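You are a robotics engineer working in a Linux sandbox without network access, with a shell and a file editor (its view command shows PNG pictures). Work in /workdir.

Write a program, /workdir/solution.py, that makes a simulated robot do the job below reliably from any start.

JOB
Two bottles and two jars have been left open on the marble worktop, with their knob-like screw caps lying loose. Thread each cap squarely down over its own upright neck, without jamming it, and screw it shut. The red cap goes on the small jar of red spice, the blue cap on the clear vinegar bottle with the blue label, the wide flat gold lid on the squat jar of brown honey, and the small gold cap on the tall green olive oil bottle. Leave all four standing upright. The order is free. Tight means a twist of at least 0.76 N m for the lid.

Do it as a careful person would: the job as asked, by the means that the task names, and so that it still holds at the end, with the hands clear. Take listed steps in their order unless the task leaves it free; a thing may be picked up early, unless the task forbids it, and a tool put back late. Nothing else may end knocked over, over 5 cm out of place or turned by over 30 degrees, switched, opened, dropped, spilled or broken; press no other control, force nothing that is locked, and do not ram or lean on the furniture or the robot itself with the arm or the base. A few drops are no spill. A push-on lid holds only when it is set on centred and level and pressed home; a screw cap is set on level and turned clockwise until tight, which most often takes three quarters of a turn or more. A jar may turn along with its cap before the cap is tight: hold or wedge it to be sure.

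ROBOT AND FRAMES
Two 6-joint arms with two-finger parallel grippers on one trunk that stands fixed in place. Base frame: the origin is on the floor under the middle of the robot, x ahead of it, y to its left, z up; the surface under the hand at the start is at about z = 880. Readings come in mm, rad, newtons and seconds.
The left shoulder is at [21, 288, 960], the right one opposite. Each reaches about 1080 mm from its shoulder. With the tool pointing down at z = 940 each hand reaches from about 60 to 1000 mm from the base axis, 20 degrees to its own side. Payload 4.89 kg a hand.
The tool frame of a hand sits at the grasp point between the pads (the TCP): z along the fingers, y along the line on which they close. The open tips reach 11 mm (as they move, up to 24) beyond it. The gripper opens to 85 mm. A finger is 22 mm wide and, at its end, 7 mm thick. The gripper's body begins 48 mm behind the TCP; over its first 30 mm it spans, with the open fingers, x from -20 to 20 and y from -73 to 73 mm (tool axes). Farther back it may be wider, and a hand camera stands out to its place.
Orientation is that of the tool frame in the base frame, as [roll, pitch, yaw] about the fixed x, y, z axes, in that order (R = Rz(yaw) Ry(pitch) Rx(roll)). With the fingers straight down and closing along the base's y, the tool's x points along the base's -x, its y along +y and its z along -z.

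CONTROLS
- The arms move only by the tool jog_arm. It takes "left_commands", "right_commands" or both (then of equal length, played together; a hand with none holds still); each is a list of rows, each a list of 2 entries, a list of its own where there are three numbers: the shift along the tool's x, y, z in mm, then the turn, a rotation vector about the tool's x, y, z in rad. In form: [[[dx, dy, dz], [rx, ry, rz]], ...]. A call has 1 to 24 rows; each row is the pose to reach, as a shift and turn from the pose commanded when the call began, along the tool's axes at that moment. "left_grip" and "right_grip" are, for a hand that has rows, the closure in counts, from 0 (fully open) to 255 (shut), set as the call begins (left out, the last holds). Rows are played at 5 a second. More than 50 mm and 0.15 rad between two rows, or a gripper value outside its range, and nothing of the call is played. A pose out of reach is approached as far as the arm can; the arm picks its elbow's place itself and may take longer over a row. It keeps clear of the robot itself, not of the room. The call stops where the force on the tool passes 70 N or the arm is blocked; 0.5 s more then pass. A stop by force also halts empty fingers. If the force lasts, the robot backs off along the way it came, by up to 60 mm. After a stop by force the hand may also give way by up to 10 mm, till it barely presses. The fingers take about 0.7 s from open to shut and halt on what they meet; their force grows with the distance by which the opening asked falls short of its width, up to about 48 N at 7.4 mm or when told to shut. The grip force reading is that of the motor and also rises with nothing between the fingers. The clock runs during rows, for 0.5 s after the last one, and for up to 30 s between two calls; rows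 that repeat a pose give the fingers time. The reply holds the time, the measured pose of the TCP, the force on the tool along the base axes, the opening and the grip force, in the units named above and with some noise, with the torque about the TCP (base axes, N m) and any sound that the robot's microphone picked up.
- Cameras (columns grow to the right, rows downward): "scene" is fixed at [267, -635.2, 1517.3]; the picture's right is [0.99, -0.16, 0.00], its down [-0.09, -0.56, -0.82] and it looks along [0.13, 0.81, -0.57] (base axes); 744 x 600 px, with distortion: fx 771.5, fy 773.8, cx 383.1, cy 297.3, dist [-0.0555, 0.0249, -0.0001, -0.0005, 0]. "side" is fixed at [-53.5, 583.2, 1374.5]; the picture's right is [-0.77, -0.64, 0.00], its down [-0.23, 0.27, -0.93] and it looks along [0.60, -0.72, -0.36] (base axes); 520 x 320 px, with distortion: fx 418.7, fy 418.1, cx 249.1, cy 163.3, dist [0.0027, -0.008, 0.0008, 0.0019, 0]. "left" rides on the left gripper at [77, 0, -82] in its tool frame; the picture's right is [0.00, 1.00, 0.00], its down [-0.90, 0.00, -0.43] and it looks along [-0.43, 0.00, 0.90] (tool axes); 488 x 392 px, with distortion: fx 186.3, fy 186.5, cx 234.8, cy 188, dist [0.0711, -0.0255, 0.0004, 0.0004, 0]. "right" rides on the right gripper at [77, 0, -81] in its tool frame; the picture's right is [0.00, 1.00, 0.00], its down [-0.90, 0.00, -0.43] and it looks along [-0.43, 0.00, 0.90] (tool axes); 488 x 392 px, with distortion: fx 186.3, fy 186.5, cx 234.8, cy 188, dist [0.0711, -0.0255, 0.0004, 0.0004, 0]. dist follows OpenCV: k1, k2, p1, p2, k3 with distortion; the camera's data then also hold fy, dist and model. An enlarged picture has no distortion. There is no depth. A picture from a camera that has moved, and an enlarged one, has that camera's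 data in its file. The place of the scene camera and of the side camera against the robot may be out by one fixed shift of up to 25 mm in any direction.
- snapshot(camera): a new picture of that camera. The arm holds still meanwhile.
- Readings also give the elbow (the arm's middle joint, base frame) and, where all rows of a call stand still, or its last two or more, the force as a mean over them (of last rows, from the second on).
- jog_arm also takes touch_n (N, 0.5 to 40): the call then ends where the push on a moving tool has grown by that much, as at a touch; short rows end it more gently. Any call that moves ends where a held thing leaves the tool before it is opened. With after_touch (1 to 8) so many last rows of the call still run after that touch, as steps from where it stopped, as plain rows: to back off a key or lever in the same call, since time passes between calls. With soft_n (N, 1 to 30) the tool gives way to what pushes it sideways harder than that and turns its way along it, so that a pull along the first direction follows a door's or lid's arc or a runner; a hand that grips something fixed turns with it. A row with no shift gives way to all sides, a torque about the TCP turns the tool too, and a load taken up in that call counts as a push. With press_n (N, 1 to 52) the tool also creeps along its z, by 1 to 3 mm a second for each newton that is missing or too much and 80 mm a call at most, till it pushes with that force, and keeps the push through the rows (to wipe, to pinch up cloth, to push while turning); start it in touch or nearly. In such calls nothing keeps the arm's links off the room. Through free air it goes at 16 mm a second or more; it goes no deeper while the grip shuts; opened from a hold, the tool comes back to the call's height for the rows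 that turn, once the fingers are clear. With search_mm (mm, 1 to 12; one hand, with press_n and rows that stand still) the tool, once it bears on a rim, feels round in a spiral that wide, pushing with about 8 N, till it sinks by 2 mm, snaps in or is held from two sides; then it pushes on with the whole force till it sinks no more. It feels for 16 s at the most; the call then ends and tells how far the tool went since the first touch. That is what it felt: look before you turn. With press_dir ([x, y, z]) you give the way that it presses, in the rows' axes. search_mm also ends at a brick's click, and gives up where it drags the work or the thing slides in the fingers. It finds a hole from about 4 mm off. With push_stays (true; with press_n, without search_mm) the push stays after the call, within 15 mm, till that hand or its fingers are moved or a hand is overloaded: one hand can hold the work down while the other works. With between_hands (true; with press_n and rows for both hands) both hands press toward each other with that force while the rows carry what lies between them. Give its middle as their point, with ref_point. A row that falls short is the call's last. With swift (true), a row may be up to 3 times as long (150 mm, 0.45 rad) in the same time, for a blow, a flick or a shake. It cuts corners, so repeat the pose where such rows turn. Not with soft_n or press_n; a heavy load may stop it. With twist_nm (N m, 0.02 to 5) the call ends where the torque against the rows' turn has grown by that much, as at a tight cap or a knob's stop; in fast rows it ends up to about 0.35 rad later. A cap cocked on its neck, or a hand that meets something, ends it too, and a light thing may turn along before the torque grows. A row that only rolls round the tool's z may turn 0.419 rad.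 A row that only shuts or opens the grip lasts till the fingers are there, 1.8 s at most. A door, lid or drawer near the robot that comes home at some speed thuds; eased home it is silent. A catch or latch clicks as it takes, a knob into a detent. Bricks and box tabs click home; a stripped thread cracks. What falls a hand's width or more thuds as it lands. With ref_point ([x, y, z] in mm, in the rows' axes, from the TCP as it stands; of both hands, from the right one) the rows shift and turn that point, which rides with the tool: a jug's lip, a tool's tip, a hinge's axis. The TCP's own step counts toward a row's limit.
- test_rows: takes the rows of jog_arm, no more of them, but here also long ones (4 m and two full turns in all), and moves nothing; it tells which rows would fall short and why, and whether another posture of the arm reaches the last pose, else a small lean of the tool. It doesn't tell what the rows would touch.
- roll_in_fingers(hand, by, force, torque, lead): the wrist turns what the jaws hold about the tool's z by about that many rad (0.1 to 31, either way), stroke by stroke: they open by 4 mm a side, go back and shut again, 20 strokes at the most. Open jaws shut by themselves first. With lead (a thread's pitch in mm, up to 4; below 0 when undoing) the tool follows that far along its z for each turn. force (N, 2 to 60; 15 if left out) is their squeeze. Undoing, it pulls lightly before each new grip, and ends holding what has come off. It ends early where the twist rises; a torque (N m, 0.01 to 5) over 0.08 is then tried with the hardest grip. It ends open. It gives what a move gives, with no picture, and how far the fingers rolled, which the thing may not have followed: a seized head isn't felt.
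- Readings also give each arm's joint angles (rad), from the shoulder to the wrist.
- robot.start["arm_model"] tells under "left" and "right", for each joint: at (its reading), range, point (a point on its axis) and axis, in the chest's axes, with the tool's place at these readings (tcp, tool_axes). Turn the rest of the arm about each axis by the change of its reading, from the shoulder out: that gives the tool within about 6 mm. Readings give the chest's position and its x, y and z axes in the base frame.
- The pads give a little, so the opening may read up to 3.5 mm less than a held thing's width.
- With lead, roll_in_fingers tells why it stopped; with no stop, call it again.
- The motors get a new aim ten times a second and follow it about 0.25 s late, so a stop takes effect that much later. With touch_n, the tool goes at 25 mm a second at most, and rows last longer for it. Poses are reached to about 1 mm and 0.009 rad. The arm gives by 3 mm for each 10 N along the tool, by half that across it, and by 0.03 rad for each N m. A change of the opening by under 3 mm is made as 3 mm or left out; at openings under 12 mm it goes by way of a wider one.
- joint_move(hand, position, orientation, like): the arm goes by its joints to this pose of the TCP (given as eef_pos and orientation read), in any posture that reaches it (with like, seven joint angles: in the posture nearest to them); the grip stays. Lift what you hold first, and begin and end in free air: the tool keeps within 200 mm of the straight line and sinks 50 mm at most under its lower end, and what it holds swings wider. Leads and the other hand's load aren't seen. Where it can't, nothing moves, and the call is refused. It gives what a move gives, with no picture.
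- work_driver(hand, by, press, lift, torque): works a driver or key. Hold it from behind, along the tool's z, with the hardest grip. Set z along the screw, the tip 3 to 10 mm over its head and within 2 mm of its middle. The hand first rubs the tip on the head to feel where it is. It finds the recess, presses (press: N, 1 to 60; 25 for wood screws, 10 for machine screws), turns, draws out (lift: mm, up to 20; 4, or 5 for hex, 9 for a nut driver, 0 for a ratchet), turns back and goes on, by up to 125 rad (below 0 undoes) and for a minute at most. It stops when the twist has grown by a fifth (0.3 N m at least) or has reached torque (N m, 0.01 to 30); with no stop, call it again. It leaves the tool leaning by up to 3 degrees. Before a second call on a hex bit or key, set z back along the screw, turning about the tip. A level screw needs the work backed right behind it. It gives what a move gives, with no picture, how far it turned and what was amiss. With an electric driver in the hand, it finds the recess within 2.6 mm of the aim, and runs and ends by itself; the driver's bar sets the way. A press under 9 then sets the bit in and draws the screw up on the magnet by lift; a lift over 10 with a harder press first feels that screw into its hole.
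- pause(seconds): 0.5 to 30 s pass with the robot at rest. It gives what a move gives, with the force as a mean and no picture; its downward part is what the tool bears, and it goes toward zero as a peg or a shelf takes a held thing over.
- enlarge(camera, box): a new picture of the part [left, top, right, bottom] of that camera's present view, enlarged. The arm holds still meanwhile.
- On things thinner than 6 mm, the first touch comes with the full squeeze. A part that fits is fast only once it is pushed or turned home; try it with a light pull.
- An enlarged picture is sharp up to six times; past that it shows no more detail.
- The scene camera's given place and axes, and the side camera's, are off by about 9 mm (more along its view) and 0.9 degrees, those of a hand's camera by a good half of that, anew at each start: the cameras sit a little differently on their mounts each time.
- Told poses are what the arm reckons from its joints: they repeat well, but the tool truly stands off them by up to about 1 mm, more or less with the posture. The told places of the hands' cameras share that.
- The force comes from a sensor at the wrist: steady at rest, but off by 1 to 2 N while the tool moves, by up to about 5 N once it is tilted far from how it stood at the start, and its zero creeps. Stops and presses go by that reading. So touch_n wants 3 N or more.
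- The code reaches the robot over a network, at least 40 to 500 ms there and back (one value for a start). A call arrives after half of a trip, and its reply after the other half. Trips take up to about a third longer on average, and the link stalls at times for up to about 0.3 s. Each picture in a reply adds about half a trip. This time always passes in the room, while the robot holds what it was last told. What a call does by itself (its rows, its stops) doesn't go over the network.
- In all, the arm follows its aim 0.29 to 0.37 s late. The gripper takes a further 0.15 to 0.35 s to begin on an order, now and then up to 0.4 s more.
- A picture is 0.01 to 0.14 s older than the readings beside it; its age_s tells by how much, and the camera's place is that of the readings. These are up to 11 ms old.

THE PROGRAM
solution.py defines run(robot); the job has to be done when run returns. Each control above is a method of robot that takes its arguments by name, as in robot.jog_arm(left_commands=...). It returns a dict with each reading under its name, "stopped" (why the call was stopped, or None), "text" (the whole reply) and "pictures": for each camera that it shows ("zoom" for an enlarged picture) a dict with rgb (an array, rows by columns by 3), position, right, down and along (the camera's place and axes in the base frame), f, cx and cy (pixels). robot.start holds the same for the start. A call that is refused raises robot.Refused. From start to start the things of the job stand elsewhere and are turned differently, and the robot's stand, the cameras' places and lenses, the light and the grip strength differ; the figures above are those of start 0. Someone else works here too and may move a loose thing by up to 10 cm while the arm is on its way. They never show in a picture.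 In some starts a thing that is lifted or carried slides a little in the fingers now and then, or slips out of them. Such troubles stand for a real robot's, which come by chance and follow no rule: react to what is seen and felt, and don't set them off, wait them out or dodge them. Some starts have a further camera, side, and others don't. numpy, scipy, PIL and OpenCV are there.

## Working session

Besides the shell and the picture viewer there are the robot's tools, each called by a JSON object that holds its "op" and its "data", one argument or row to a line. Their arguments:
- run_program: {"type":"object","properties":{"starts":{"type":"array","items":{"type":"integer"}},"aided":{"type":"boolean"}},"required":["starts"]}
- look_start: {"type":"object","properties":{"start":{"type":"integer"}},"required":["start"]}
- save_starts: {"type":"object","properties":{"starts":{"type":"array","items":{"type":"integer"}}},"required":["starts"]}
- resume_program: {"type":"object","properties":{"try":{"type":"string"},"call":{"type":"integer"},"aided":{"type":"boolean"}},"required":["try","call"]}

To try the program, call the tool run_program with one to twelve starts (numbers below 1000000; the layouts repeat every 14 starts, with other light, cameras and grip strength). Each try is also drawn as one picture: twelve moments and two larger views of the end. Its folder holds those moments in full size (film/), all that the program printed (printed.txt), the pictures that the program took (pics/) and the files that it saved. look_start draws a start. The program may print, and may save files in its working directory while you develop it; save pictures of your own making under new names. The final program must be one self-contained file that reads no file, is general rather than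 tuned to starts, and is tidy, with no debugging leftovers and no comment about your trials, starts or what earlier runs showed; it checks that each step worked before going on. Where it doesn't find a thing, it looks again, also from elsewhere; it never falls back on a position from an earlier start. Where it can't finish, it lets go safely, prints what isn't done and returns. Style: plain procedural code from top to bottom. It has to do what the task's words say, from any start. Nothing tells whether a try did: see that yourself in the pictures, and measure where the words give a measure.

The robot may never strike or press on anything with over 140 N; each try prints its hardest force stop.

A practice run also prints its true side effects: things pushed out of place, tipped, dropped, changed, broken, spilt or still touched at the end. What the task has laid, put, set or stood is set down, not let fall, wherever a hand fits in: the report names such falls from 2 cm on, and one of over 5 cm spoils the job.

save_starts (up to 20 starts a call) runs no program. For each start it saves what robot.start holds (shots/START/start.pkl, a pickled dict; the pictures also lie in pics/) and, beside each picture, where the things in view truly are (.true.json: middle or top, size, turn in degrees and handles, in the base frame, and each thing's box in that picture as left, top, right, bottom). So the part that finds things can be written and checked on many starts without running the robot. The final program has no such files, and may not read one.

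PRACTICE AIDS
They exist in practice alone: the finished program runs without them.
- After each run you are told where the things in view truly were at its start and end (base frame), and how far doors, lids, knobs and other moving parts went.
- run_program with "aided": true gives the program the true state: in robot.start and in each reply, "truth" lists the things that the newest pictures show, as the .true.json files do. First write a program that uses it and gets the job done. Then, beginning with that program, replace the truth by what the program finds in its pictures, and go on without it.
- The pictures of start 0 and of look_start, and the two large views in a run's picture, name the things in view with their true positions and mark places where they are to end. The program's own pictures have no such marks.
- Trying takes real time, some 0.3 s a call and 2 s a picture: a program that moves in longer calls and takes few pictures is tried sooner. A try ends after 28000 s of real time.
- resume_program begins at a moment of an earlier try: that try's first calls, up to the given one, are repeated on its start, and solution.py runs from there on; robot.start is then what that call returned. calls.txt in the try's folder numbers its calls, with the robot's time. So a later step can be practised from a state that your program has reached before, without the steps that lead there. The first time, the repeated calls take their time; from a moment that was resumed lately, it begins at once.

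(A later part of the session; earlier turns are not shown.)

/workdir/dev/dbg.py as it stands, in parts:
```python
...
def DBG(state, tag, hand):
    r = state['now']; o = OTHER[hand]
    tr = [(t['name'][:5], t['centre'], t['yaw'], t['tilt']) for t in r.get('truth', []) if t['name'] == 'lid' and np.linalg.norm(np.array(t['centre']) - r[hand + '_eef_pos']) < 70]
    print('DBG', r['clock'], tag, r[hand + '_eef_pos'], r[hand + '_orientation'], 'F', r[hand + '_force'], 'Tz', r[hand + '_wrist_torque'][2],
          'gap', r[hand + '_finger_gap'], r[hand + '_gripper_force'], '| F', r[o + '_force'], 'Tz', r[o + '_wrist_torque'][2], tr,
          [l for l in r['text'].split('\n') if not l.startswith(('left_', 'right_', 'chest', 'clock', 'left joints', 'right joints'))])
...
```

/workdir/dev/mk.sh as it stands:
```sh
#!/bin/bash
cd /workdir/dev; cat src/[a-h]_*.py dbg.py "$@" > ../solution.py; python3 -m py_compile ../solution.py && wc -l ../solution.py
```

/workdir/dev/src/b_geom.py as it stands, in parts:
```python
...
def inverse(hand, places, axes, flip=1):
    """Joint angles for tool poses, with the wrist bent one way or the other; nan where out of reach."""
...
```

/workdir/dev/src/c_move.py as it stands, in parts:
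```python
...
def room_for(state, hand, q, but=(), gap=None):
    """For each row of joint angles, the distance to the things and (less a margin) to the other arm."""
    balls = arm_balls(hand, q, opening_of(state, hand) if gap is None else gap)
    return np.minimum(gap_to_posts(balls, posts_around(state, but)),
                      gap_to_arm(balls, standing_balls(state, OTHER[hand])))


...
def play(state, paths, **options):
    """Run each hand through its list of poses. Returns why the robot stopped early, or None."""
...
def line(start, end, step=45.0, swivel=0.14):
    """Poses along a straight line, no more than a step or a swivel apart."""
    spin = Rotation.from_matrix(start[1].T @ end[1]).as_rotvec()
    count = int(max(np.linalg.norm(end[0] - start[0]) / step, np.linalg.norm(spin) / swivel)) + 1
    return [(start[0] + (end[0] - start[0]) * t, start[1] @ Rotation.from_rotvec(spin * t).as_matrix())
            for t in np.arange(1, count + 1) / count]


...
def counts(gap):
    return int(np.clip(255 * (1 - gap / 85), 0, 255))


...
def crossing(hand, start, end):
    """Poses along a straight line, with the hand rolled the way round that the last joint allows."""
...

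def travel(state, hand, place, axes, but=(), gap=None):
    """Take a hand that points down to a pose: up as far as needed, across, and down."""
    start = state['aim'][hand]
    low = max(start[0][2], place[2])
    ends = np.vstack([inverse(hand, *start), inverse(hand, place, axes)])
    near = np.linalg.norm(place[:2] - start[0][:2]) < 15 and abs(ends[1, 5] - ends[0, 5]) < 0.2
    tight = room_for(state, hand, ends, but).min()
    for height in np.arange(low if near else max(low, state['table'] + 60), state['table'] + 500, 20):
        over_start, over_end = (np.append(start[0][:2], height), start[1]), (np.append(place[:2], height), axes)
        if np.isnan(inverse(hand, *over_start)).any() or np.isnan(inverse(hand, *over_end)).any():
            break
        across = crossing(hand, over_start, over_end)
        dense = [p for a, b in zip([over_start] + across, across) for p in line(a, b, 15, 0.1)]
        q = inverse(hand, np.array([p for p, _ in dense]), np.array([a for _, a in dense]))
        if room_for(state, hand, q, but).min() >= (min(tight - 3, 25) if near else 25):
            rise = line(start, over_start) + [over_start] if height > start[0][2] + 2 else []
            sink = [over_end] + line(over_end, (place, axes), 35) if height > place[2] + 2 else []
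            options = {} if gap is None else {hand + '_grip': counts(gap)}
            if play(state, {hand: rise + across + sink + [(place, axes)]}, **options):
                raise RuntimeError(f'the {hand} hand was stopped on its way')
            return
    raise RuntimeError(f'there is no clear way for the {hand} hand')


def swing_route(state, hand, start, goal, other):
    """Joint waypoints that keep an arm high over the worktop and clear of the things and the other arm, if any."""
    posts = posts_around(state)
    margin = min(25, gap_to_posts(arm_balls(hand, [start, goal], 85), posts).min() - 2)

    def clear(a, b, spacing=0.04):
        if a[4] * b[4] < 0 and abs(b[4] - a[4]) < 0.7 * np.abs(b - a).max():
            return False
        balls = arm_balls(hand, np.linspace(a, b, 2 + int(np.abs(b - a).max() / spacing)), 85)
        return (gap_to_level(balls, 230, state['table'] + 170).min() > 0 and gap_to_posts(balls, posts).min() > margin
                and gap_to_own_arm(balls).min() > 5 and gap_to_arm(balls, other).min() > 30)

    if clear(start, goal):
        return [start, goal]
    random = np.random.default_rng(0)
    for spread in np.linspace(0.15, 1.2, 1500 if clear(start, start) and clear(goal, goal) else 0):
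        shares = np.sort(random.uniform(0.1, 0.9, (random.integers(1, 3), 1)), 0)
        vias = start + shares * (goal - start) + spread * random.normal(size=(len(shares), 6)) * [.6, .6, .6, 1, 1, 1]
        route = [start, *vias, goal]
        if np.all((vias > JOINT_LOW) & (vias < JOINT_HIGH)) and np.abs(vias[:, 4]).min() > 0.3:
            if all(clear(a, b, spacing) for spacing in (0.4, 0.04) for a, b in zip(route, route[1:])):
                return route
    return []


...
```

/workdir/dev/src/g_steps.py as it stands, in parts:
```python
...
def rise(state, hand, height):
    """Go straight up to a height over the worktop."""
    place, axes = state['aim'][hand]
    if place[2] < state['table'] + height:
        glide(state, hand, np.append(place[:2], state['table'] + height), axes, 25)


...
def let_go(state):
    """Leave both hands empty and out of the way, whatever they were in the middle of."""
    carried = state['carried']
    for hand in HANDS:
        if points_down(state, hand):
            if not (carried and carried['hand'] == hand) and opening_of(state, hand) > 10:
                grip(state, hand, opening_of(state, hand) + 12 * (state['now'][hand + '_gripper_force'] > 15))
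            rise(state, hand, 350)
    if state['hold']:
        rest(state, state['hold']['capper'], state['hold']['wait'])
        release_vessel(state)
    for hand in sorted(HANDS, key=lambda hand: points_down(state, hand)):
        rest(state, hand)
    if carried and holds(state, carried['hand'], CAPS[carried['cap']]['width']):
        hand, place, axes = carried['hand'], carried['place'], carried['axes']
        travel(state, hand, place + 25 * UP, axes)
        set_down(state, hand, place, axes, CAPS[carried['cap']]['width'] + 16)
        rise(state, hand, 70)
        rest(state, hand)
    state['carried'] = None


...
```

View /workdir/runs/016_start1/film.png

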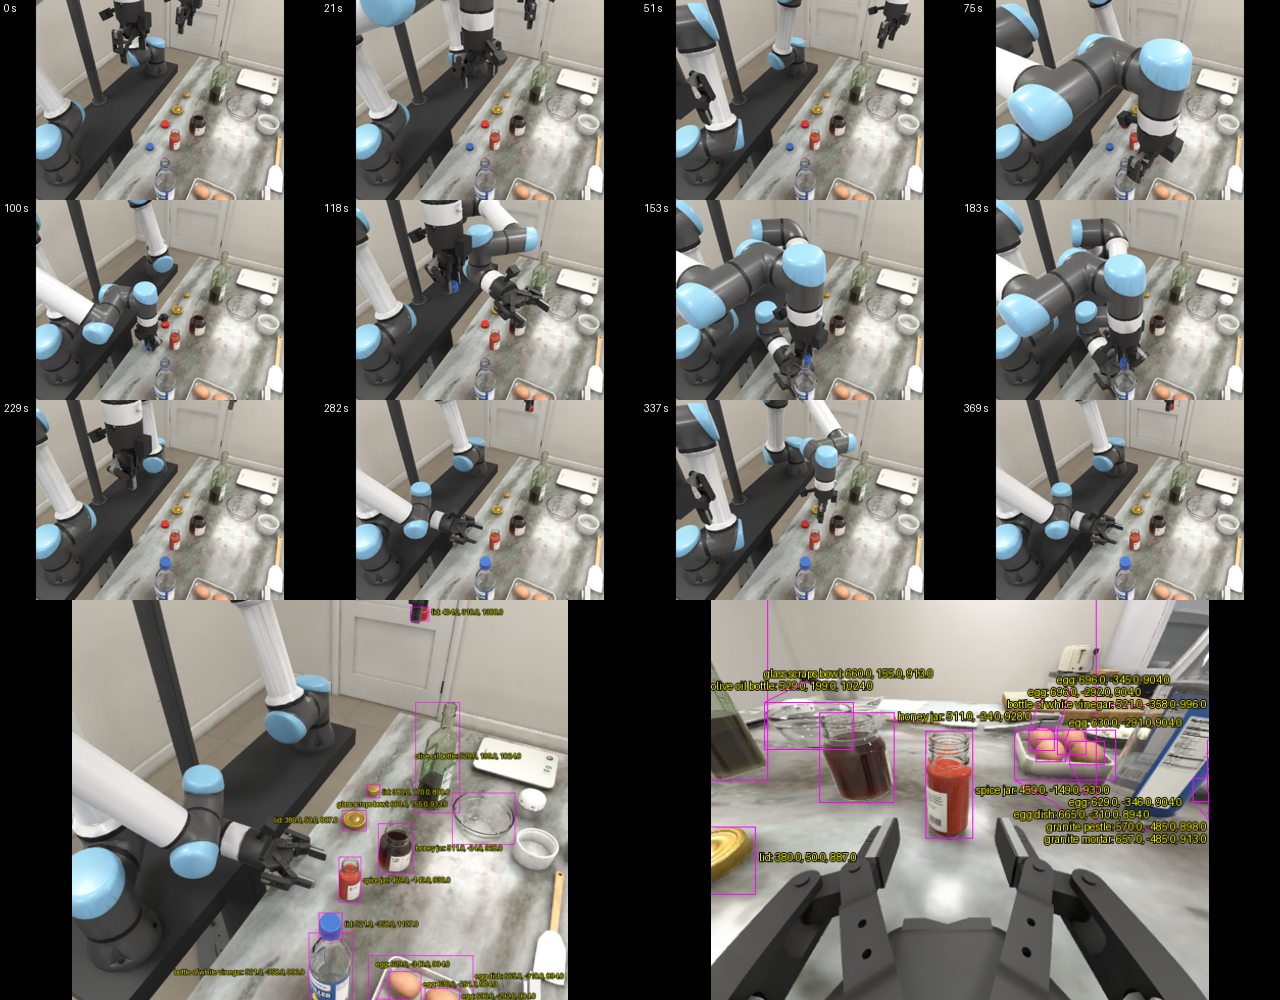

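```bash
cd /workdir/dev; python3 - <<'E'
s=open('src/c_move.py').read()
i=s.index('def travel(');j=s.index('def swing_route')
s=s[:i]+'''def travel(state, hand, place, axes, but=(), gap=None):
    """Take a hand that points down to a pose: up as far as needed, across, and down."""
    start = state['aim'][hand]
    ends = np.vstack([inverse(hand, *start), inverse(hand, place, axes)])
    near = np.linalg.norm(place[:2] - start[0][:2]) < 15 and abs(ends[1, 5] - ends[0, 5]) < 0.2
    margin = min(room_for(state, hand, ends, but).min() - 3, 25) if near else 25
    for height in state['table'] + np.arange(0 if near else 100, 460, 20):
        over_start, over_end = [(np.append(p[:2], max(p[2], height)), a) for p, a in (start, (place, axes))]
        if np.isnan(inverse(hand, *over_start)).any() or np.isnan(inverse(hand, *over_end)).any():
            break
        across = crossing(hand, over_start, over_end)
        dense = [pose for a, b in zip([over_start] + across, across) for pose in line(a, b, 15, 0.1)]
        if room_for(state, hand, inverse(hand, *map(np.array, zip(*dense))), but).min() >= margin:
            up = line(start, over_start) + [over_start] if height > start[0][2] else []
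            down = [over_end] + line(over_end, (place, axes), 35) if height > place[2] else []
            options = {} if gap is None else {hand + '_grip': counts(gap)}
            if play(state, {hand: up + across + down + [(place, axes)] * 2}, **options):
                raise RuntimeError(f'the {hand} hand was stopped on its way')
            return
    raise RuntimeError(f'there is no clear way for the {hand} hand')


'''+s[j:]
open('src/c_move.py','w').write(s)
s=open('src/g_steps.py').read()
s=s.replace("rise(state, hand, 350)","rise(state, hand, 320)")
open('src/g_steps.py','w').write(s)
E
grep -n "jog_arm" ../runs/016_start1/calls.txt | sed -n 55,105p | awk '{printf "%s ", $2}'; sed -n 60,135p ../runs/016_start1/calls.txt | awk '{printf "%s:%s:%s ", $1,$2,substr($4,1,3)}'
```

```text
153.0 156.9 158.7 162.2 164.2 165.7 170.4 172.6 177.5 178.6 179.7 181.3 182.8 186.1 187.4 191.1 193.3 197.8 201.7 203.0 204.3 205.8 209.0 210.3 211.8 214.9 216.3 218.6 221.1 233.2 236.3 238.4 240.5 246.4 250.0 252.1 255.4 257.6 258.9 263.6 274.4 276.6 281.5 282.6 283.7 284.8 287.5 299.5 304.4 306.6 311.3 60:94.2:jog 61:97.6:jog 62:99.5:jog 63:100.9:jog 64:105.8:jog 65:107.5:jog 66:109.0:joi 67:110.4:joi 68:111.8:joi 69:113.3:joi 70:114.9:joi 71:116.4:joi 72:118.0:joi 73:120.1:joi 74:121.9:jog 75:123.8:jog 76:128.7:jog 77:129.9:jog 78:132.8:jog 79:133.9:jog 80:135.1:jog 81:136.2:jog 82:136.3:enl 83:141.3:jog 84:142.7:jog 85:144.9:jog 86:146.0:jog 87:147.2:jog 88:147.3:enl 89:149.1:jog 90:150.8:jog 91:151.9:jog 92:153.0:jog 93:156.9:jog 94:158.7:jog 95:162.2:jog 96:164.2:jog 97:165.7:jog 98:170.4:jog 99:172.6:jog 100:177.5:jog 101:178.6:jog 102:179.7:jog 103:181.3:jog 104:182.8:jog 105:186.1:jog 106:187.4:jog 107:191.1:jog 108:193.3:jog 109:197.8:jog 110:201.7:jog 111:203.0:jog 112:204.3:jog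 113:205.8:jog 114:209.0:jog 115:210.3:jog 116:211.8:jog 117:214.9:jog 118:216.3:jog 119:218.6:jog 120:221.1:jog 121:222.7:joi 122:224.3:joi 123:225.9:joi 124:227.4:joi 125:229.1:joi 126:230.7:joi 127:233.2:jog 128:236.3:jog 129:236.4:enl 130:236.5:enl 131:238.4:jog 132:238.5:enl 133:238.6:enl 134:240.5:jog 135:240.6:enl 
```

```bash
cd /workdir/dev; ./mk.sh
```

```text
1170 ../solution.py
```

{"op": "run_program", "data": {
  "starts": [3,4,5],
  "aided": true
}}

```text
start 3: the program ran to its end; ended at 890 s after 385 calls; force stops 0; side effects: none; picture: runs/017_start3/film.png
truly, at the start (base frame, mm): spice jar middle [499.0, -87.0, 930.0], turned 11.0 degrees; honey jar middle [513.0, 16.0, 928.0], turned 170.0 degrees; bottle of white vinegar middle [448.0, -413.0, 996.0], turned -90.0 degrees; olive oil bottle middle [526.0, 219.0, 1024.0], turned 105.0 degrees; lid middle [380.0, 50.0, 887.0], turned 90.0 degrees; lid middle [380.0, 170.0, 890.0], turned 90.0 degrees; lid middle [370.0, -60.0, 889.0], turned 90.0 degrees; lid middle [370.0, -200.0, 889.0], turned 90.0 degrees
truly, at the end (base frame, mm): spice jar middle [498.0, -87.0, 930.0], turned -6.0 degrees; honey jar middle [513.0, 16.0, 928.0], turned 169.0 degrees; bottle of white vinegar middle [448.0, -413.0, 996.0], turned -92.0 degrees; olive oil bottle middle [526.0, 219.0, 1024.0], turned 102.0 degrees; lid middle [448.0, -413.0, 1107.0], turned -95.0 degrees; lid middle [526.0, 219.0, 1161.0], turned -155.0 degrees; salt mill top middle [610.0, -610.0, 1009.0], turned to 0.0 degrees (shut 0.0, open 360.0); pepper mill top middle [600.0, -690.0, 1009.0], turned to 0.0 degrees (shut 0.0, open 360.0)
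truly, parts that move: dial turns from 0 (shut) to 355 (open) degrees: 0 at the start, 0 to 0 on the way, 0 at the end; salt mill top turns from 0 (shut) to 360 (open) degrees: 0 at the start, 0 to 0 on the way, 0 at the end; pepper mill top turns from 0 (shut) to 360 (open) degrees: 0 at the start, 0 to 0 on the way, 0 at the end; garlic press lever turns from 0 (shut) to 140 (open) degrees: -0 at the start, -0 to -0 on the way, -0 at the end; kitchen scale tare button slides from 0 (shut) to 2 (open) mm: -0 at the start, -0 to -0 on the way, -0 at the end
The blue cap is tight on the vinegar bottle.
The red cap is tight on the spice jar.
The small gold cap is tight on the oil bottle.
The gold lid is tight on the honey jar.

start 4: the program crashed; ended at 498 s after 264 calls; force stops 0; side effects: olive oil/cap is still touched; picture: runs/017_start4/film.png
truly, at the start (base frame, mm): spice jar middle [442.0, -123.0, 930.0], turned 28.0 degrees; honey jar middle [474.0, 6.0, 928.0], turned -170.0 degrees; bottle of white vinegar middle [449.0, -247.0, 996.0], turned 113.0 degrees; olive oil bottle middle [494.0, 206.0, 1024.0], turned 177.0 degrees; lid middle [380.0, 220.0, 890.0], turned 90.0 degrees; lid middle [380.0, 100.0, 887.0], turned 90.0 degrees
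truly, at the end (base frame, mm): spice jar middle [442.0, -124.0, 930.0], turned 23.0 degrees; honey jar middle [474.0, 6.0, 928.0], turned -170.0 degrees; bottle of white vinegar middle [449.0, -247.0, 996.0], turned 111.0 degrees; olive oil bottle middle [494.0, 206.0, 1024.0], turned 177.0 degrees; lid middle [402.0, 310.0, 1300.0], turned 57.0 degrees; lid middle [442.0, -124.0, 974.0], turned 60.0 degrees; lid middle [380.0, 100.0, 887.0], turned 90.0 degrees; lid middle [449.0, -247.0, 1107.0], turned -62.0 degrees
truly, parts that move: dial turns from 0 (shut) to 355 (open) degrees: 0 at the start, 0 to 0 on the way, 0 at the end; salt mill top turns from 0 (shut) to 360 (open) degrees: 0 at the start, 0 to 0 on the way, 0 at the end; pepper mill top turns from 0 (shut) to 360 (open) degrees: 0 at the start, 0 to 0 on the way, 0 at the end; garlic press lever turns from 0 (shut) to 140 (open) degrees: -0 at the start, -0 to -0 on the way, -0 at the end
Trouble: it found no way there; nothing moved
Trouble: it found no way there; nothing moved
Traceback (most recent call last):
  File "solution.py", line 1124, in run
    next_step(state)
    ~~~~~~~~~^^^^^^^
  File "solution.py", line 1112, in next_step
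    return close_vessel(state, plan)
  File "solution.py", line 1091, in close_vessel
    hold_vessel(state, plan)
    ~~~~~~~~~~~^^^^^^^^^^^^^
  File "solution.py", line 936, in hold_vessel
    swing(state, holder, plan['way'][-1])
    ~~~~~^^^^^^^^^^^^^^^^^^^^^^^^^^^^^^^^
  File "solution.py", line 366, in swing
    state['now'] = state['robot'].joint_move(
                   ~~~~~~~~~~~~~~~~~~~~~~~~~^
Refused: it found no way there; nothing moved

During handling of the above exception, another exception occurred:

Traceback (most recent call last):
  File "solution.py", line 1127, in run
    DBG_trouble(state)
    ~~~~~~~~~~~^^^^^^^
  File "solution.py", line 1168, in DBG_trouble
    DBG_end(state); raise ValueError('stop')
                    ^^^^^^^^^^^^^^^^^^^^^^^^
ValueError: stop

start 5: the program crashed; ended at 577 s after 312 calls; force stops 0; side effects: none; picture: runs/017_start5/film.png
truly, at the start (base frame, mm): spice jar middle [438.0, -89.0, 930.0], turned -4.0 degrees; honey jar middle [425.0, 116.0, 928.0], turned -168.0 degrees; bottle of white vinegar middle [442.0, -307.0, 996.0], turned 134.0 degrees; olive oil bottle middle [494.0, 224.0, 1024.0], turned 94.0 degrees; lid middle [320.0, -150.0, 889.0], turned 90.0 degrees; lid middle [320.0, -10.0, 889.0], turned 90.0 degrees; egg middle [580.0, -241.0, 904.0], turned 77.0 degrees
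truly, at the end (base frame, mm): spice jar middle [438.0, -89.0, 930.0], turned -6.0 degrees; honey jar middle [425.0, 116.0, 928.0], turned -168.0 degrees; bottle of white vinegar middle [442.0, -308.0, 996.0], turned 131.0 degrees; olive oil bottle middle [494.0, 224.0, 1024.0], turned 93.0 degrees; lid middle [494.0, 224.0, 1161.0], turned 120.0 degrees; lid middle [442.0, -308.0, 1107.0], turned -98.0 degrees; lid middle [438.0, -89.0, 974.0], turned 164.0 degrees; salt mill top middle [560.0, -560.0, 1009.0], turned to 0.0 degrees (shut 0.0, open 360.0); pepper mill top middle [550.0, -640.0, 1009.0], turned to 0.0 degrees (shut 0.0, open 360.0); lid middle [330.0, 100.0, 887.0], turned 90.0 degrees; glass scraps bowl middle [610.0, 205.0, 913.0], turned 90.0 degrees; salt mill middle [560.0, -560.0, 934.0], turned 90.0 degrees
truly, parts that move: dial turns from 0 (shut) to 355 (open) degrees: 0 at the start, 0 to 0 on the way, 0 at the end; garlic press lever turns from 0 (shut) to 140 (open) degrees: -0 at the start, -0 to -0 on the way, -0 at the end; salt mill top turns from 0 (shut) to 360 (open) degrees: 0 at the start, 0 to 0 on the way, 0 at the end; pepper mill top turns from 0 (shut) to 360 (open) degrees: 0 at the start, 0 to 0 on the way, 0 at the end
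Trouble: the small gold cap did not get tight
Traceback (most recent call last):
  File "solution.py", line 1124, in run
    next_step(state)
    ~~~~~~~~~^^^^^^^
  File "solution.py", line 1112, in next_step
    return close_vessel(state, plan)
  File "solution.py", line 1088, in close_vessel
    pick_cap(state, capper, plan['cap'])
    ~~~~~~~~^^^^^^^^^^^^^^^^^^^^^^^^^^^^
  File "solution.py", line 911, in pick_cap
    if sight(state, hand, cap) > 6:
       ~~~~~^^^^^^^^^^^^^^^^^^
  File "solution.py", line 825, in sight
    thought = state['place'][name]
              ~~~~~~~~~~~~~~^^^^^^
KeyError: 'small gold cap'
```

```bash
cd /workdir; ls -la --time-style=full-iso runs/017_start*/film.png runs/017_start*/log.txt; cat > dev/lg.sh <<'E'
#!/bin/bash
grep -v -E "DBG (find|leg|mount)|^left.|^right.|^chest|^  |^ clock" /workdir/runs/$1/log.txt | sed -e 's/the torque grew by the amount asked; the commanded pose is now the measured one/twist/; s/^DBG //' | cut -c1-${2:-260}
E
chmod +x dev/lg.sh; dev/lg.sh 017_start3 | tail -n +9
```

```text
-rw-r--r-- 1 agent agent 1335770 1970-01-01 00:00:00.000000000 +0000 runs/017_start3/film.png
-rw-r--r-- 1 agent agent   18133 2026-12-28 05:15:10.373785983 +0000 runs/017_start3/log.txt
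-rw-r--r-- 1 agent agent 1410831 1970-01-01 00:00:00.000000000 +0000 runs/017_start4/film.png
-rw-r--r-- 1 agent agent   15956 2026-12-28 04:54:10.210479050 +0000 runs/017_start4/log.txt
-rw-r--r-- 1 agent agent 1351312 1970-01-01 00:00:00.000000000 +0000 runs/017_start5/film.png
-rw-r--r-- 1 agent agent   16207 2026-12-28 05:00:42.249749367 +0000 runs/017_start5/log.txt
plan 109.6 vinegar bottle right: 74 az-40 t4 u1 h75 n42 e23 b70
sight right blue cap [ 369.  -199.7] [-0.7  1. ] 0.47 0.49
129.3 picked [369.4, -199.0, 907.0] [-3.14, 0.005, 1.225] F [-0.3, 0.1, 0.6] Tz 0.02 gap 31.3 40.2 | F [0.3, 0.5, -0.5] Tz 0.01 [('lid', [370.0, -200.0, 889.0], 90.0, 0)] []
sight right vinegar bottle [ 447.8 -412.8] [ 0.2 -0.2] 0.68 0.46
174.5 held [442.6, -408.9, 955.9] [3.061, -1.503, -0.616] F [1.6, 0.4, 0.6] Tz -0.34 gap 64.4 39.6 | F [-0.3, 0.4, -0.1] Tz 0.02 [] []
sight right vinegar bottle [ 447.6 -413.2] [-0.2 -0.4] 0.69 0.47
189.9 pressed -0.1 [448.3, -413.3, 1139.9] [3.141, -0.005, 2.735] F [-1.3, 1.1, 7.1] Tz 0.03 gap 31.3 39.7 | F [1.6, 0.7, 0.8] Tz -0.38 [('lid', [449.0, -414.0, 1122.0], 177.0, 0)] []
198.3 searched 11.5 [445.7, -413.0, 1128.3] [3.14, 0.009, 2.733] F [0.5, 0.8, 1.0] Tz 0.01 gap 31.3 39.9 | F [1.1, -1.7, 0.9] Tz -0.31 [('lid', [447.0, -414.0, 1111.0], 177.0, 0)] ['the right tool went since the first touch: [-2.7, 0.1, -11.3]', 'stopped in ro
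207.6 regrip 11.2 [447.5, -413.1, 1128.6] [-3.138, 0.0, -2.007] F [-0.7, 1.2, 7.1] Tz 0.03 gap 31.7 40.6 | F [3.4, 0.2, 0.5] Tz -0.31 [('lid', [448.0, -413.0, 1111.0], 177.0, 0)] []
212.7 stroke 2.80 12.5 [447.4, -413.2, 1127.3] [-3.136, -0.002, 1.482] F [-0.6, 0.6, 4.9] Tz 0.05 gap 31.7 39.4 | F [3.0, 0.5, 0.4] Tz -0.32 [('lid', [448.0, -413.0, 1109.0], 17.0, 0)] []
230.4 regrip 12.7 [447.4, -413.4, 1127.1] [-3.14, 0.002, -2.003] F [-0.7, 0.8, 6.7] Tz 0.06 gap 31.3 40.0 | F [2.7, 0.2, 0.3] Tz -0.27 [('lid', [448.0, -413.0, 1109.0], 17.0, 0)] []
234.3 stroke 4.48 13.6 [447.4, -413.3, 1126.2] [-3.138, -0.004, 2.57] F [-0.1, 1.3, 0.1] Tz -0.25 gap 31.3 39.6 | F [1.9, 0.1, 0.5] Tz -0.1 [('lid', [448.0, -414.0, 1108.0], -82.0, 0)] ['stopped in row 14 (right hand): twist']
246.9 tighten 0.02 [447.8, -412.9, 1126.1] [-3.141, -0.002, -2.18] F [-0.1, 0.1, -0.4] Tz 0.34 gap 31.3 40.3 | F [2.5, 1.2, 0.7] Tz -0.68 [('lid', [448.0, -413.0, 1108.0], -92.0, 0)] []
249.9 tighten 0.02 [447.5, -413.0, 1126.1] [3.14, -0.004, -2.227] F [-0.3, 0.0, -0.1] Tz 0.22 gap 31.3 40.1 | F [1.8, 1.2, 0.8] Tz -0.51 [('lid', [448.0, -413.0, 1108.0], -95.0, 0)] ['stopped in row 8 (right hand): twist']
258.8 top 2.0 [447.7, -412.9, 1139.4] [-3.141, -0.002, -2.234] F [0.0, 0.3, 4.8] Tz 0.01 gap 0.0 29.8 | F [2.2, -0.9, 0.5] Tz -0.32 [('lid', [448.0, -413.0, 1107.0], -95.0, 0)] []
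plan 299.5 spice jar left: 67 az10 t8 u1 h56 n42 e24 b11
sight left red cap [370.2 -60.4] [0.9 1.1] 0.57 0.49
326.5 picked [370.0, -61.0, 905.9] [-3.138, 0.002, 2.868] F [-0.6, 0.5, 0.5] Tz 0.02 gap 38.9 39.7 | F [0.0, 0.3, -0.6] Tz -0.01 [('lid', [370.0, -61.0, 889.0], 90.0, 0)] []
sight left spice jar [499.  -87.2] [0.9 0.4] 0.8 0.49
374.0 held [488.7, -88.6, 937.6] [-3.134, -1.431, 0.164] F [-2.6, -2.2, -1.1] Tz 0.22 gap 42.8 40.0 | F [0.0, 0.3, 0.1] Tz 0.01 [] []
sight left spice jar [499.2 -87.1] [0.2 0.2] 0.81 0.49
389.2 pressed 15.0 [498.9, -87.1, 991.1] [-3.14, 0.0, 2.422] F [-0.7, 0.4, 4.6] Tz 0.0 gap 38.5 39.9 | F [-1.9, -4.0, -0.9] Tz 0.29 [('lid', [499.0, -87.0, 978.0], 62.0, 0)] []
404.1 regrip 14.6 [499.3, -86.9, 991.5] [-3.138, 0.003, -2.333] F [-1.0, 0.5, 6.5] Tz 0.02 gap 39.2 39.6 | F [-2.8, -2.4, -0.9] Tz 0.27 [('lid', [499.0, -87.0, 977.0], 62.0, 0)] []
409.5 stroke 2.80 16.4 [499.1, -87.8, 989.7] [3.14, 0.0, 1.159] F [-1.2, 0.7, 6.3] Tz 0.05 gap 39.2 39.4 | F [-1.6, -1.8, -0.7] Tz 0.21 [('lid', [499.0, -87.0, 976.0], -98.0, 0)] []
424.5 regrip 16.4 [499.4, -86.8, 989.7] [-3.138, 0.002, -2.325] F [-1.2, 1.0, 6.4] Tz 0.01 gap 39.2 39.7 | F [-2.7, -1.7, -1.0] Tz 0.24 [('lid', [499.0, -87.0, 976.0], -98.0, 0)] []
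428.1 stroke 4.34 17.3 [499.2, -87.5, 988.8] [-3.141, 0.002, 2.354] F [0.2, 0.7, 0.7] Tz -0.22 gap 39.2 39.2 | F [-2.5, -2.2, -0.9] Tz 0.49 [('lid', [499.0, -87.0, 975.0], 170.0, 0)] ['stopped in row 14 (left hand): twist']
441.1 tighten 0.02 [499.1, -87.4, 988.9] [3.138, 0.002, -2.498] F [-0.3, -0.3, -0.5] Tz 0.4 gap 38.9 39.7 | F [-1.9, -2.0, -0.5] Tz -0.06 [('lid', [499.0, -87.0, 975.0], 160.0, 0)] []
445.9 tighten 0.02 [499.2, -87.3, 988.8] [3.14, -0.002, -2.674] F [-1.3, -2.5, 0.4] Tz 0.84 gap 38.9 39.9 | F [-1.6, -0.2, -0.4] Tz -0.53 [('lid', [499.0, -87.0, 975.0], 150.0, 0)] []
450.9 tighten 0.02 [499.3, -87.5, 988.9] [3.138, -0.007, -2.878] F [-2.5, -0.2, 0.5] Tz 0.39 gap 38.9 39.7 | F [-0.3, -1.7, -0.2] Tz -0.06 [('lid', [499.0, -87.0, 975.0], 138.0, 0)] []
454.3 tighten 0.02 [499.3, -87.7, 988.8] [3.14, -0.002, -2.95] F [-0.5, 0.2, 0.3] Tz 0.15 gap 38.9 39.8 | F [-2.5, -1.9, -0.7] Tz 0.17 [('lid', [499.0, -87.0, 975.0], 134.0, 0)] ['stopped in row 10 (left hand): twist']
463.5 top 3.7 [499.4, -88.1, 1008.1] [3.141, -0.002, -2.95] F [-1.2, 1.0, 6.2] Tz 0.03 gap 0.0 29.8 | F [-2.0, -2.8, -0.7] Tz 0.26 [('lid', [499.0, -87.0, 975.0], 134.0, 0)] []
plan 504.9 oil bottle left: 74 az14 t4 u1 h90 n42 e23 b100
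sight left small gold cap [380.8 169.9] [1.2 0.8] 0.41 0.49
528.3 picked [381.1, 169.8, 907.2] [-3.14, 0.002, 2.47] F [0.4, 0.2, 0.0] Tz 0.02 gap 32.0 39.9 | F [-0.1, 0.3, -0.5] Tz 0.01 [('lid', [380.0, 170.0, 890.0], 90.0, 0)] []
sight left oil bottle [526.  218.8] [0.3 0.5] 0.57 0.26
573.4 held [518.2, 216.9, 971.0] [3.038, -1.497, 0.354] F [-3.1, -1.3, -0.6] Tz 0.18 gap 61.6 39.5 | F [-0.3, 0.0, 0.2] Tz 0.01 [] []
sight left oil bottle [526.1 218.7] [ 0.1 -0.1] 0.57 0.24
585.8 pressed 13.0 [526.4, 218.6, 1181.7] [-3.141, 0.0, 2.932] F [-0.3, 0.9, 5.1] Tz 0.02 gap 32.0 39.9 | F [-2.8, -2.0, -0.8] Tz 0.19 [('lid', [526.0, 219.0, 1165.0], 117.0, 0)] []
600.3 regrip 13.0 [526.1, 217.8, 1181.7] [3.138, -0.002, -1.811] F [-0.3, 0.2, 7.0] Tz -0.01 gap 32.4 39.4 | F [-3.2, -2.3, -0.8] Tz 0.28 [('lid', [526.0, 219.0, 1164.0], 117.0, 0)] []
605.5 stroke 2.80 15.0 [526.0, 219.7, 1179.7] [3.137, -0.002, 1.672] F [0.4, 0.7, 3.3] Tz 0.04 gap 32.4 39.8 | F [-4.1, -2.4, -0.6] Tz 0.17 [('lid', [526.0, 219.0, 1163.0], -44.0, 0)] []
619.7 regrip 15.0 [526.1, 218.7, 1179.7] [-3.142, -0.002, -1.815] F [0.2, 0.0, 6.6] Tz 0.03 gap 32.4 39.1 | F [-2.3, -1.7, -0.5] Tz 0.18 [('lid', [526.0, 219.0, 1163.0], -44.0, 0)] []
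623.4 stroke 4.48 16.4 [526.4, 218.9, 1178.3] [3.136, -0.002, 2.854] F [-0.5, 0.3, 0.4] Tz -0.3 gap 32.4 39.7 | F [-2.0, -2.3, -0.6] Tz 0.51 [('lid', [526.0, 219.0, 1162.0], -136.0, 0)] ['stopped in row 14 (left hand): twist']
636.9 tighten 0.01 [525.9, 219.0, 1178.5] [3.138, -0.002, -1.979] F [-0.6, -0.2, 0.3] Tz 0.46 gap 32.4 39.4 | F [-3.1, -0.9, -0.4] Tz -0.26 [('lid', [526.0, 219.0, 1162.0], -147.0, 0)] []
641.9 tighten 0.01 [526.5, 218.8, 1178.1] [3.14, -0.003, -2.169] F [0.9, 0.3, -0.1] Tz 0.54 gap 32.0 38.2 | F [-2.6, -1.9, -0.9] Tz -0.31 [('lid', [526.0, 219.0, 1162.0], -153.0, 0)] []
648.4 tighten 0.01 [526.6, 218.9, 1178.0] [-3.142, 0.002, -2.312] F [0.1, 0.5, 0.3] Tz 0.17 gap 32.0 38.4 | F [-2.5, -1.6, -0.6] Tz 0.0 [('lid', [526.0, 219.0, 1162.0], -156.0, 0)] ['stopped in row 17 (left hand): twist']
657.3 top 3.7 [526.5, 219.0, 1196.1] [-3.142, 0.002, -2.312] F [0.0, 0.6, 4.4] Tz 0.02 gap 0.0 29.5 | F [-1.7, -1.3, -0.4] Tz 0.22 [('lid', [526.0, 219.0, 1161.0], -155.0, 0)] []
plan 696.7 honey jar right: 62 az-20 t8 u1 h56 n15 e24 b11
sight right gold lid [379.1  49.8] [0.1 1.7] 0.58 0.49
722.5 picked [379.4, 50.0, 902.4] [3.136, -0.002, -2.192] F [0.0, 0.9, 0.2] Tz 0.04 gap 59.0 39.7 | F [-0.2, -0.1, 0.4] Tz 0.01 [('lid', [380.0, 50.0, 887.0], 90.0, 0)] []
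sight right honey jar [512.1  16.1] [0.9 1.4] 0.63 0.49
769.6 held [507.3, 18.2, 937.2] [3.11, -1.426, -0.318] F [2.2, 0.1, 0.6] Tz -0.28 gap 68.4 39.8 | F [-0.4, 0.3, -0.5] Tz 0.02 [] []
sight right honey jar [512.4  16.1] [0.3 0. ] 0.62 0.49
786.1 pressed 7.7 [512.7, 15.9, 990.7] [3.14, 0.0, 2.785] F [-1.2, -0.1, 4.7] Tz 0.03 gap 59.0 39.8 | F [2.0, 0.4, 0.4] Tz -0.26 [('lid', [513.0, 16.0, 975.0], 15.0, 0)] []
797.3 regrip 7.3 [512.3, 16.1, 991.1] [-3.142, 0.0, -2.518] F [-1.3, -0.1, 5.7] Tz 0.03 gap 58.7 39.2 | F [0.7, 0.8, 0.2] Tz -0.27 [('lid', [513.0, 16.0, 975.0], 15.0, 0)] []
801.5 stroke 1.96 8.8 [512.3, 16.2, 989.6] [-3.14, 0.002, 1.799] F [-1.1, 0.0, 6.0] Tz 0.07 gap 58.7 39.1 | F [2.9, 0.8, 0.6] Tz -0.38 [('lid', [513.0, 16.0, 974.0], -98.0, 0)] []
817.2 regrip 9.0 [512.6, 16.1, 989.4] [3.138, 0.002, -2.52] F [-1.6, -0.4, 5.4] Tz 0.03 gap 58.7 39.4 | F [2.5, 0.2, 1.1] Tz -0.23 [('lid', [513.0, 16.0, 974.0], -97.0, 0)] []
821.2 stroke 3.92 10.1 [512.4, 15.8, 988.3] [3.14, 0.003, 1.806] F [-1.6, 0.5, 6.7] Tz 0.1 gap 58.7 38.9 | F [2.8, 0.2, 0.2] Tz -0.4 [('lid', [513.0, 16.0, 973.0], 151.0, 0)] []
833.6 regrip 9.9 [512.6, 16.5, 988.5] [-3.138, -0.002, -2.518] F [-2.1, -1.3, 7.7] Tz 0.06 gap 59.8 39.8 | F [1.7, 0.6, 0.5] Tz -0.45 [('lid', [513.0, 16.0, 973.0], 151.0, 0)] []
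835.6 stroke 4.20 10.1 [512.7, 16.5, 988.3] [-3.138, -0.002, -2.867] F [-0.1, 1.4, 0.7] Tz -0.28 gap 59.8 39.5 | F [2.5, -0.7, 0.4] Tz 0.04 [('lid', [513.0, 16.0, 973.0], 131.0, 0)] ['stopped in row 4 (right hand): twist']
848.5 tighten 0.02 [511.9, 15.7, 988.5] [3.14, 0.0, -2.679] F [-0.3, -0.1, -0.2] Tz 0.79 gap 59.0 39.6 | F [3.5, 1.6, 0.3] Tz -1.0 [('lid', [513.0, 16.0, 973.0], 121.0, 0)] []
850.7 tighten 0.02 [511.9, 15.7, 988.5] [3.14, 0.0, -2.707] F [-0.3, 0.7, 0.3] Tz 0.07 gap 59.0 39.4 | F [1.9, 0.6, 1.9] Tz -0.32 [('lid', [513.0, 16.0, 973.0], 119.0, 0)] ['stopped in row 4 (right hand): twist']
859.7 top 2.0 [512.3, 15.8, 1002.4] [3.14, 0.002, -2.707] F [-1.2, -0.3, 6.4] Tz 0.04 gap 0.0 29.8 | F [3.1, 0.3, 0.6] Tz -0.24 [('lid', [513.0, 16.0, 973.0], 119.0, 0)] []
The blue cap is tight on the vinegar bottle.
The red cap is tight on the spice jar.
The small gold cap is tight on the oil bottle.
The gold lid is tight on the honey jar.
```

```bash
cd /workdir; dev/lg.sh 017_start5 | grep -A40 "plan.*oil"; grep -B3 "Trouble" runs/017_start4/log.txt
```

```text
plan 398.2 oil bottle left: 73 az2 t8 u-1 h160 n42 e22 b24
sight left small gold cap [329.8 220.3] [-0.4  1.6] 0.37 0.49
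418.0 picked [329.5, 221.2, 906.1] [3.136, 0.006, -2.323] F [0.6, -0.6, 0.2] Tz 0.02 gap 32.4 40.2 | F [0.1, -0.2, 0.8] Tz 0.01 [('lid', [329.0, 221.0, 890.0], 90.0, 0)] []
sight left oil bottle [494.5 224.6] [-0.1 -0.1] 0.59 0.25
457.0 held [487.3, 223.9, 1040.7] [-3.142, 1.433, -3.112] F [2.2, -1.0, -0.9] Tz 0.06 gap 61.6 40.8 | F [0.1, -0.1, -0.3] Tz 0.02 [] []
sight left oil bottle [494.3 224.5] [-0.1 -0.1] 0.58 0.24
466.1 pressed 13.1 [494.1, 224.6, 1180.6] [3.14, 0.003, 2.925] F [-0.1, -0.2, 5.0] Tz -0.01 gap 32.4 40.6 | F [1.6, -1.7, -1.3] Tz 0.16 [('lid', [494.0, 224.0, 1164.0], 31.0, 0)] []
476.8 regrip 12.7 [494.2, 224.5, 1181.0] [3.14, 0.002, -1.81] F [0.3, 0.4, 6.4] Tz 0.02 gap 32.4 41.1 | F [1.9, -1.9, -1.1] Tz 0.25 [('lid', [494.0, 224.0, 1164.0], 31.0, 0)] []
481.4 stroke 2.80 14.1 [494.3, 224.7, 1179.6] [3.137, 0.003, 1.674] F [0.7, 0.2, 7.8] Tz 0.03 gap 32.4 41.0 | F [1.8, -1.5, -1.3] Tz 0.14 [('lid', [494.0, 224.0, 1163.0], -130.0, 0)] []
493.9 regrip 14.2 [494.6, 224.4, 1179.5] [3.14, -0.003, -1.808] F [-1.3, -0.2, 7.1] Tz -0.02 gap 32.0 39.4 | F [2.5, -1.7, -1.2] Tz 0.19 [('lid', [494.0, 224.0, 1163.0], -129.0, 0)] []
497.0 stroke 4.34 15.0 [493.8, 224.6, 1178.7] [3.141, -0.002, 2.904] F [0.2, 0.4, 1.2] Tz -0.22 gap 32.0 40.0 | F [1.9, -2.7, -0.4] Tz 0.49 [('lid', [494.0, 224.0, 1162.0], 141.0, 0)] ['stopped in row 13 (left hand): twist']
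508.4 tighten 0.01 [494.5, 224.3, 1178.6] [3.138, -0.003, -1.977] F [-1.0, -1.3, -0.3] Tz 0.38 gap 32.4 40.2 | F [3.0, -0.2, -0.6] Tz -0.15 [('lid', [494.0, 224.0, 1162.0], 131.0, 0)] []
512.8 tighten 0.01 [494.5, 224.6, 1178.4] [3.136, 0.0, -2.168] F [-0.6, -1.9, -0.2] Tz 0.51 gap 32.4 39.7 | F [3.2, 0.9, -0.2] Tz -0.37 [('lid', [494.0, 224.0, 1162.0], 122.0, 0)] []
517.3 tighten 0.01 [494.7, 224.8, 1178.3] [3.141, 0.002, -2.361] F [1.1, -0.3, -0.2] Tz 0.47 gap 32.0 38.6 | F [2.9, -1.1, -0.9] Tz -0.36 [('lid', [494.0, 224.0, 1162.0], 119.0, 0)] []
524.6 tighten 0.01 [495.1, 224.5, 1178.3] [3.142, 0.0, -2.539] F [0.3, -0.5, 0.3] Tz 0.77 gap 32.4 38.8 | F [2.3, -1.1, -0.4] Tz -0.61 [('lid', [494.0, 223.0, 1161.0], 118.0, 0)] []
529.3 tighten 0.01 [495.0, 224.4, 1178.3] [3.141, 0.004, -2.735] F [0.2, -0.1, 0.1] Tz 0.51 gap 32.4 39.7 | F [1.8, -2.0, -0.6] Tz -0.32 [('lid', [494.0, 224.0, 1162.0], 119.0, 0)] []
535.9 tighten 0.01 [494.9, 224.1, 1178.2] [-3.14, 0.004, -2.922] F [0.4, -0.1, -0.1] Tz 0.76 gap 32.0 39.2 | F [2.3, -0.8, -0.5] Tz -0.59 [('lid', [494.0, 224.0, 1162.0], 118.0, 0)] []
540.8 tighten 0.01 [495.1, 224.2, 1178.4] [-3.14, 0.003, -3.114] F [0.6, -0.4, -0.5] Tz 0.62 gap 32.4 40.3 | F [2.9, -1.1, 0.0] Tz -0.45 [('lid', [494.0, 224.0, 1162.0], 118.0, 0)] []
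Trouble: the small gold cap did not get tight
trouble 540.8 Traceback (most recent call last):
RuntimeError: the small gold cap did not get tight
plan 573.9 oil bottle left: 73 az1 t8 u-1 h160 n42 e22 b22
DBG leg right [-0.16 -0.1   1.32  1.52  1.86 -1.26] [ 0.44  0.08  1.37  2.05  2.14 -1.79]
DBG leg right [ 0.44  0.08  1.37  2.04  2.15 -1.78] [ 1.03  0.25  1.42  2.57  2.43 -2.31]
DBG leg right [ 1.03  0.26  1.42  2.57  2.43 -2.31] [ 1.18  0.52  1.45  2.68  2.68 -2.33]
Trouble: it found no way there; nothing moved
--
DBG leg right [-0.16 -0.1   1.32  1.52  1.86 -1.27] [ 0.44  0.08  1.37  2.05  2.14 -1.79]
DBG leg right [ 0.44  0.08  1.37  2.04  2.14 -1.78] [ 1.03  0.26  1.42  2.57  2.43 -2.31]
DBG leg right [ 1.03  0.26  1.42  2.57  2.43 -2.31] [ 1.18  0.52  1.45  2.68  2.68 -2.33]
Trouble: it found no way there; nothing moved
```

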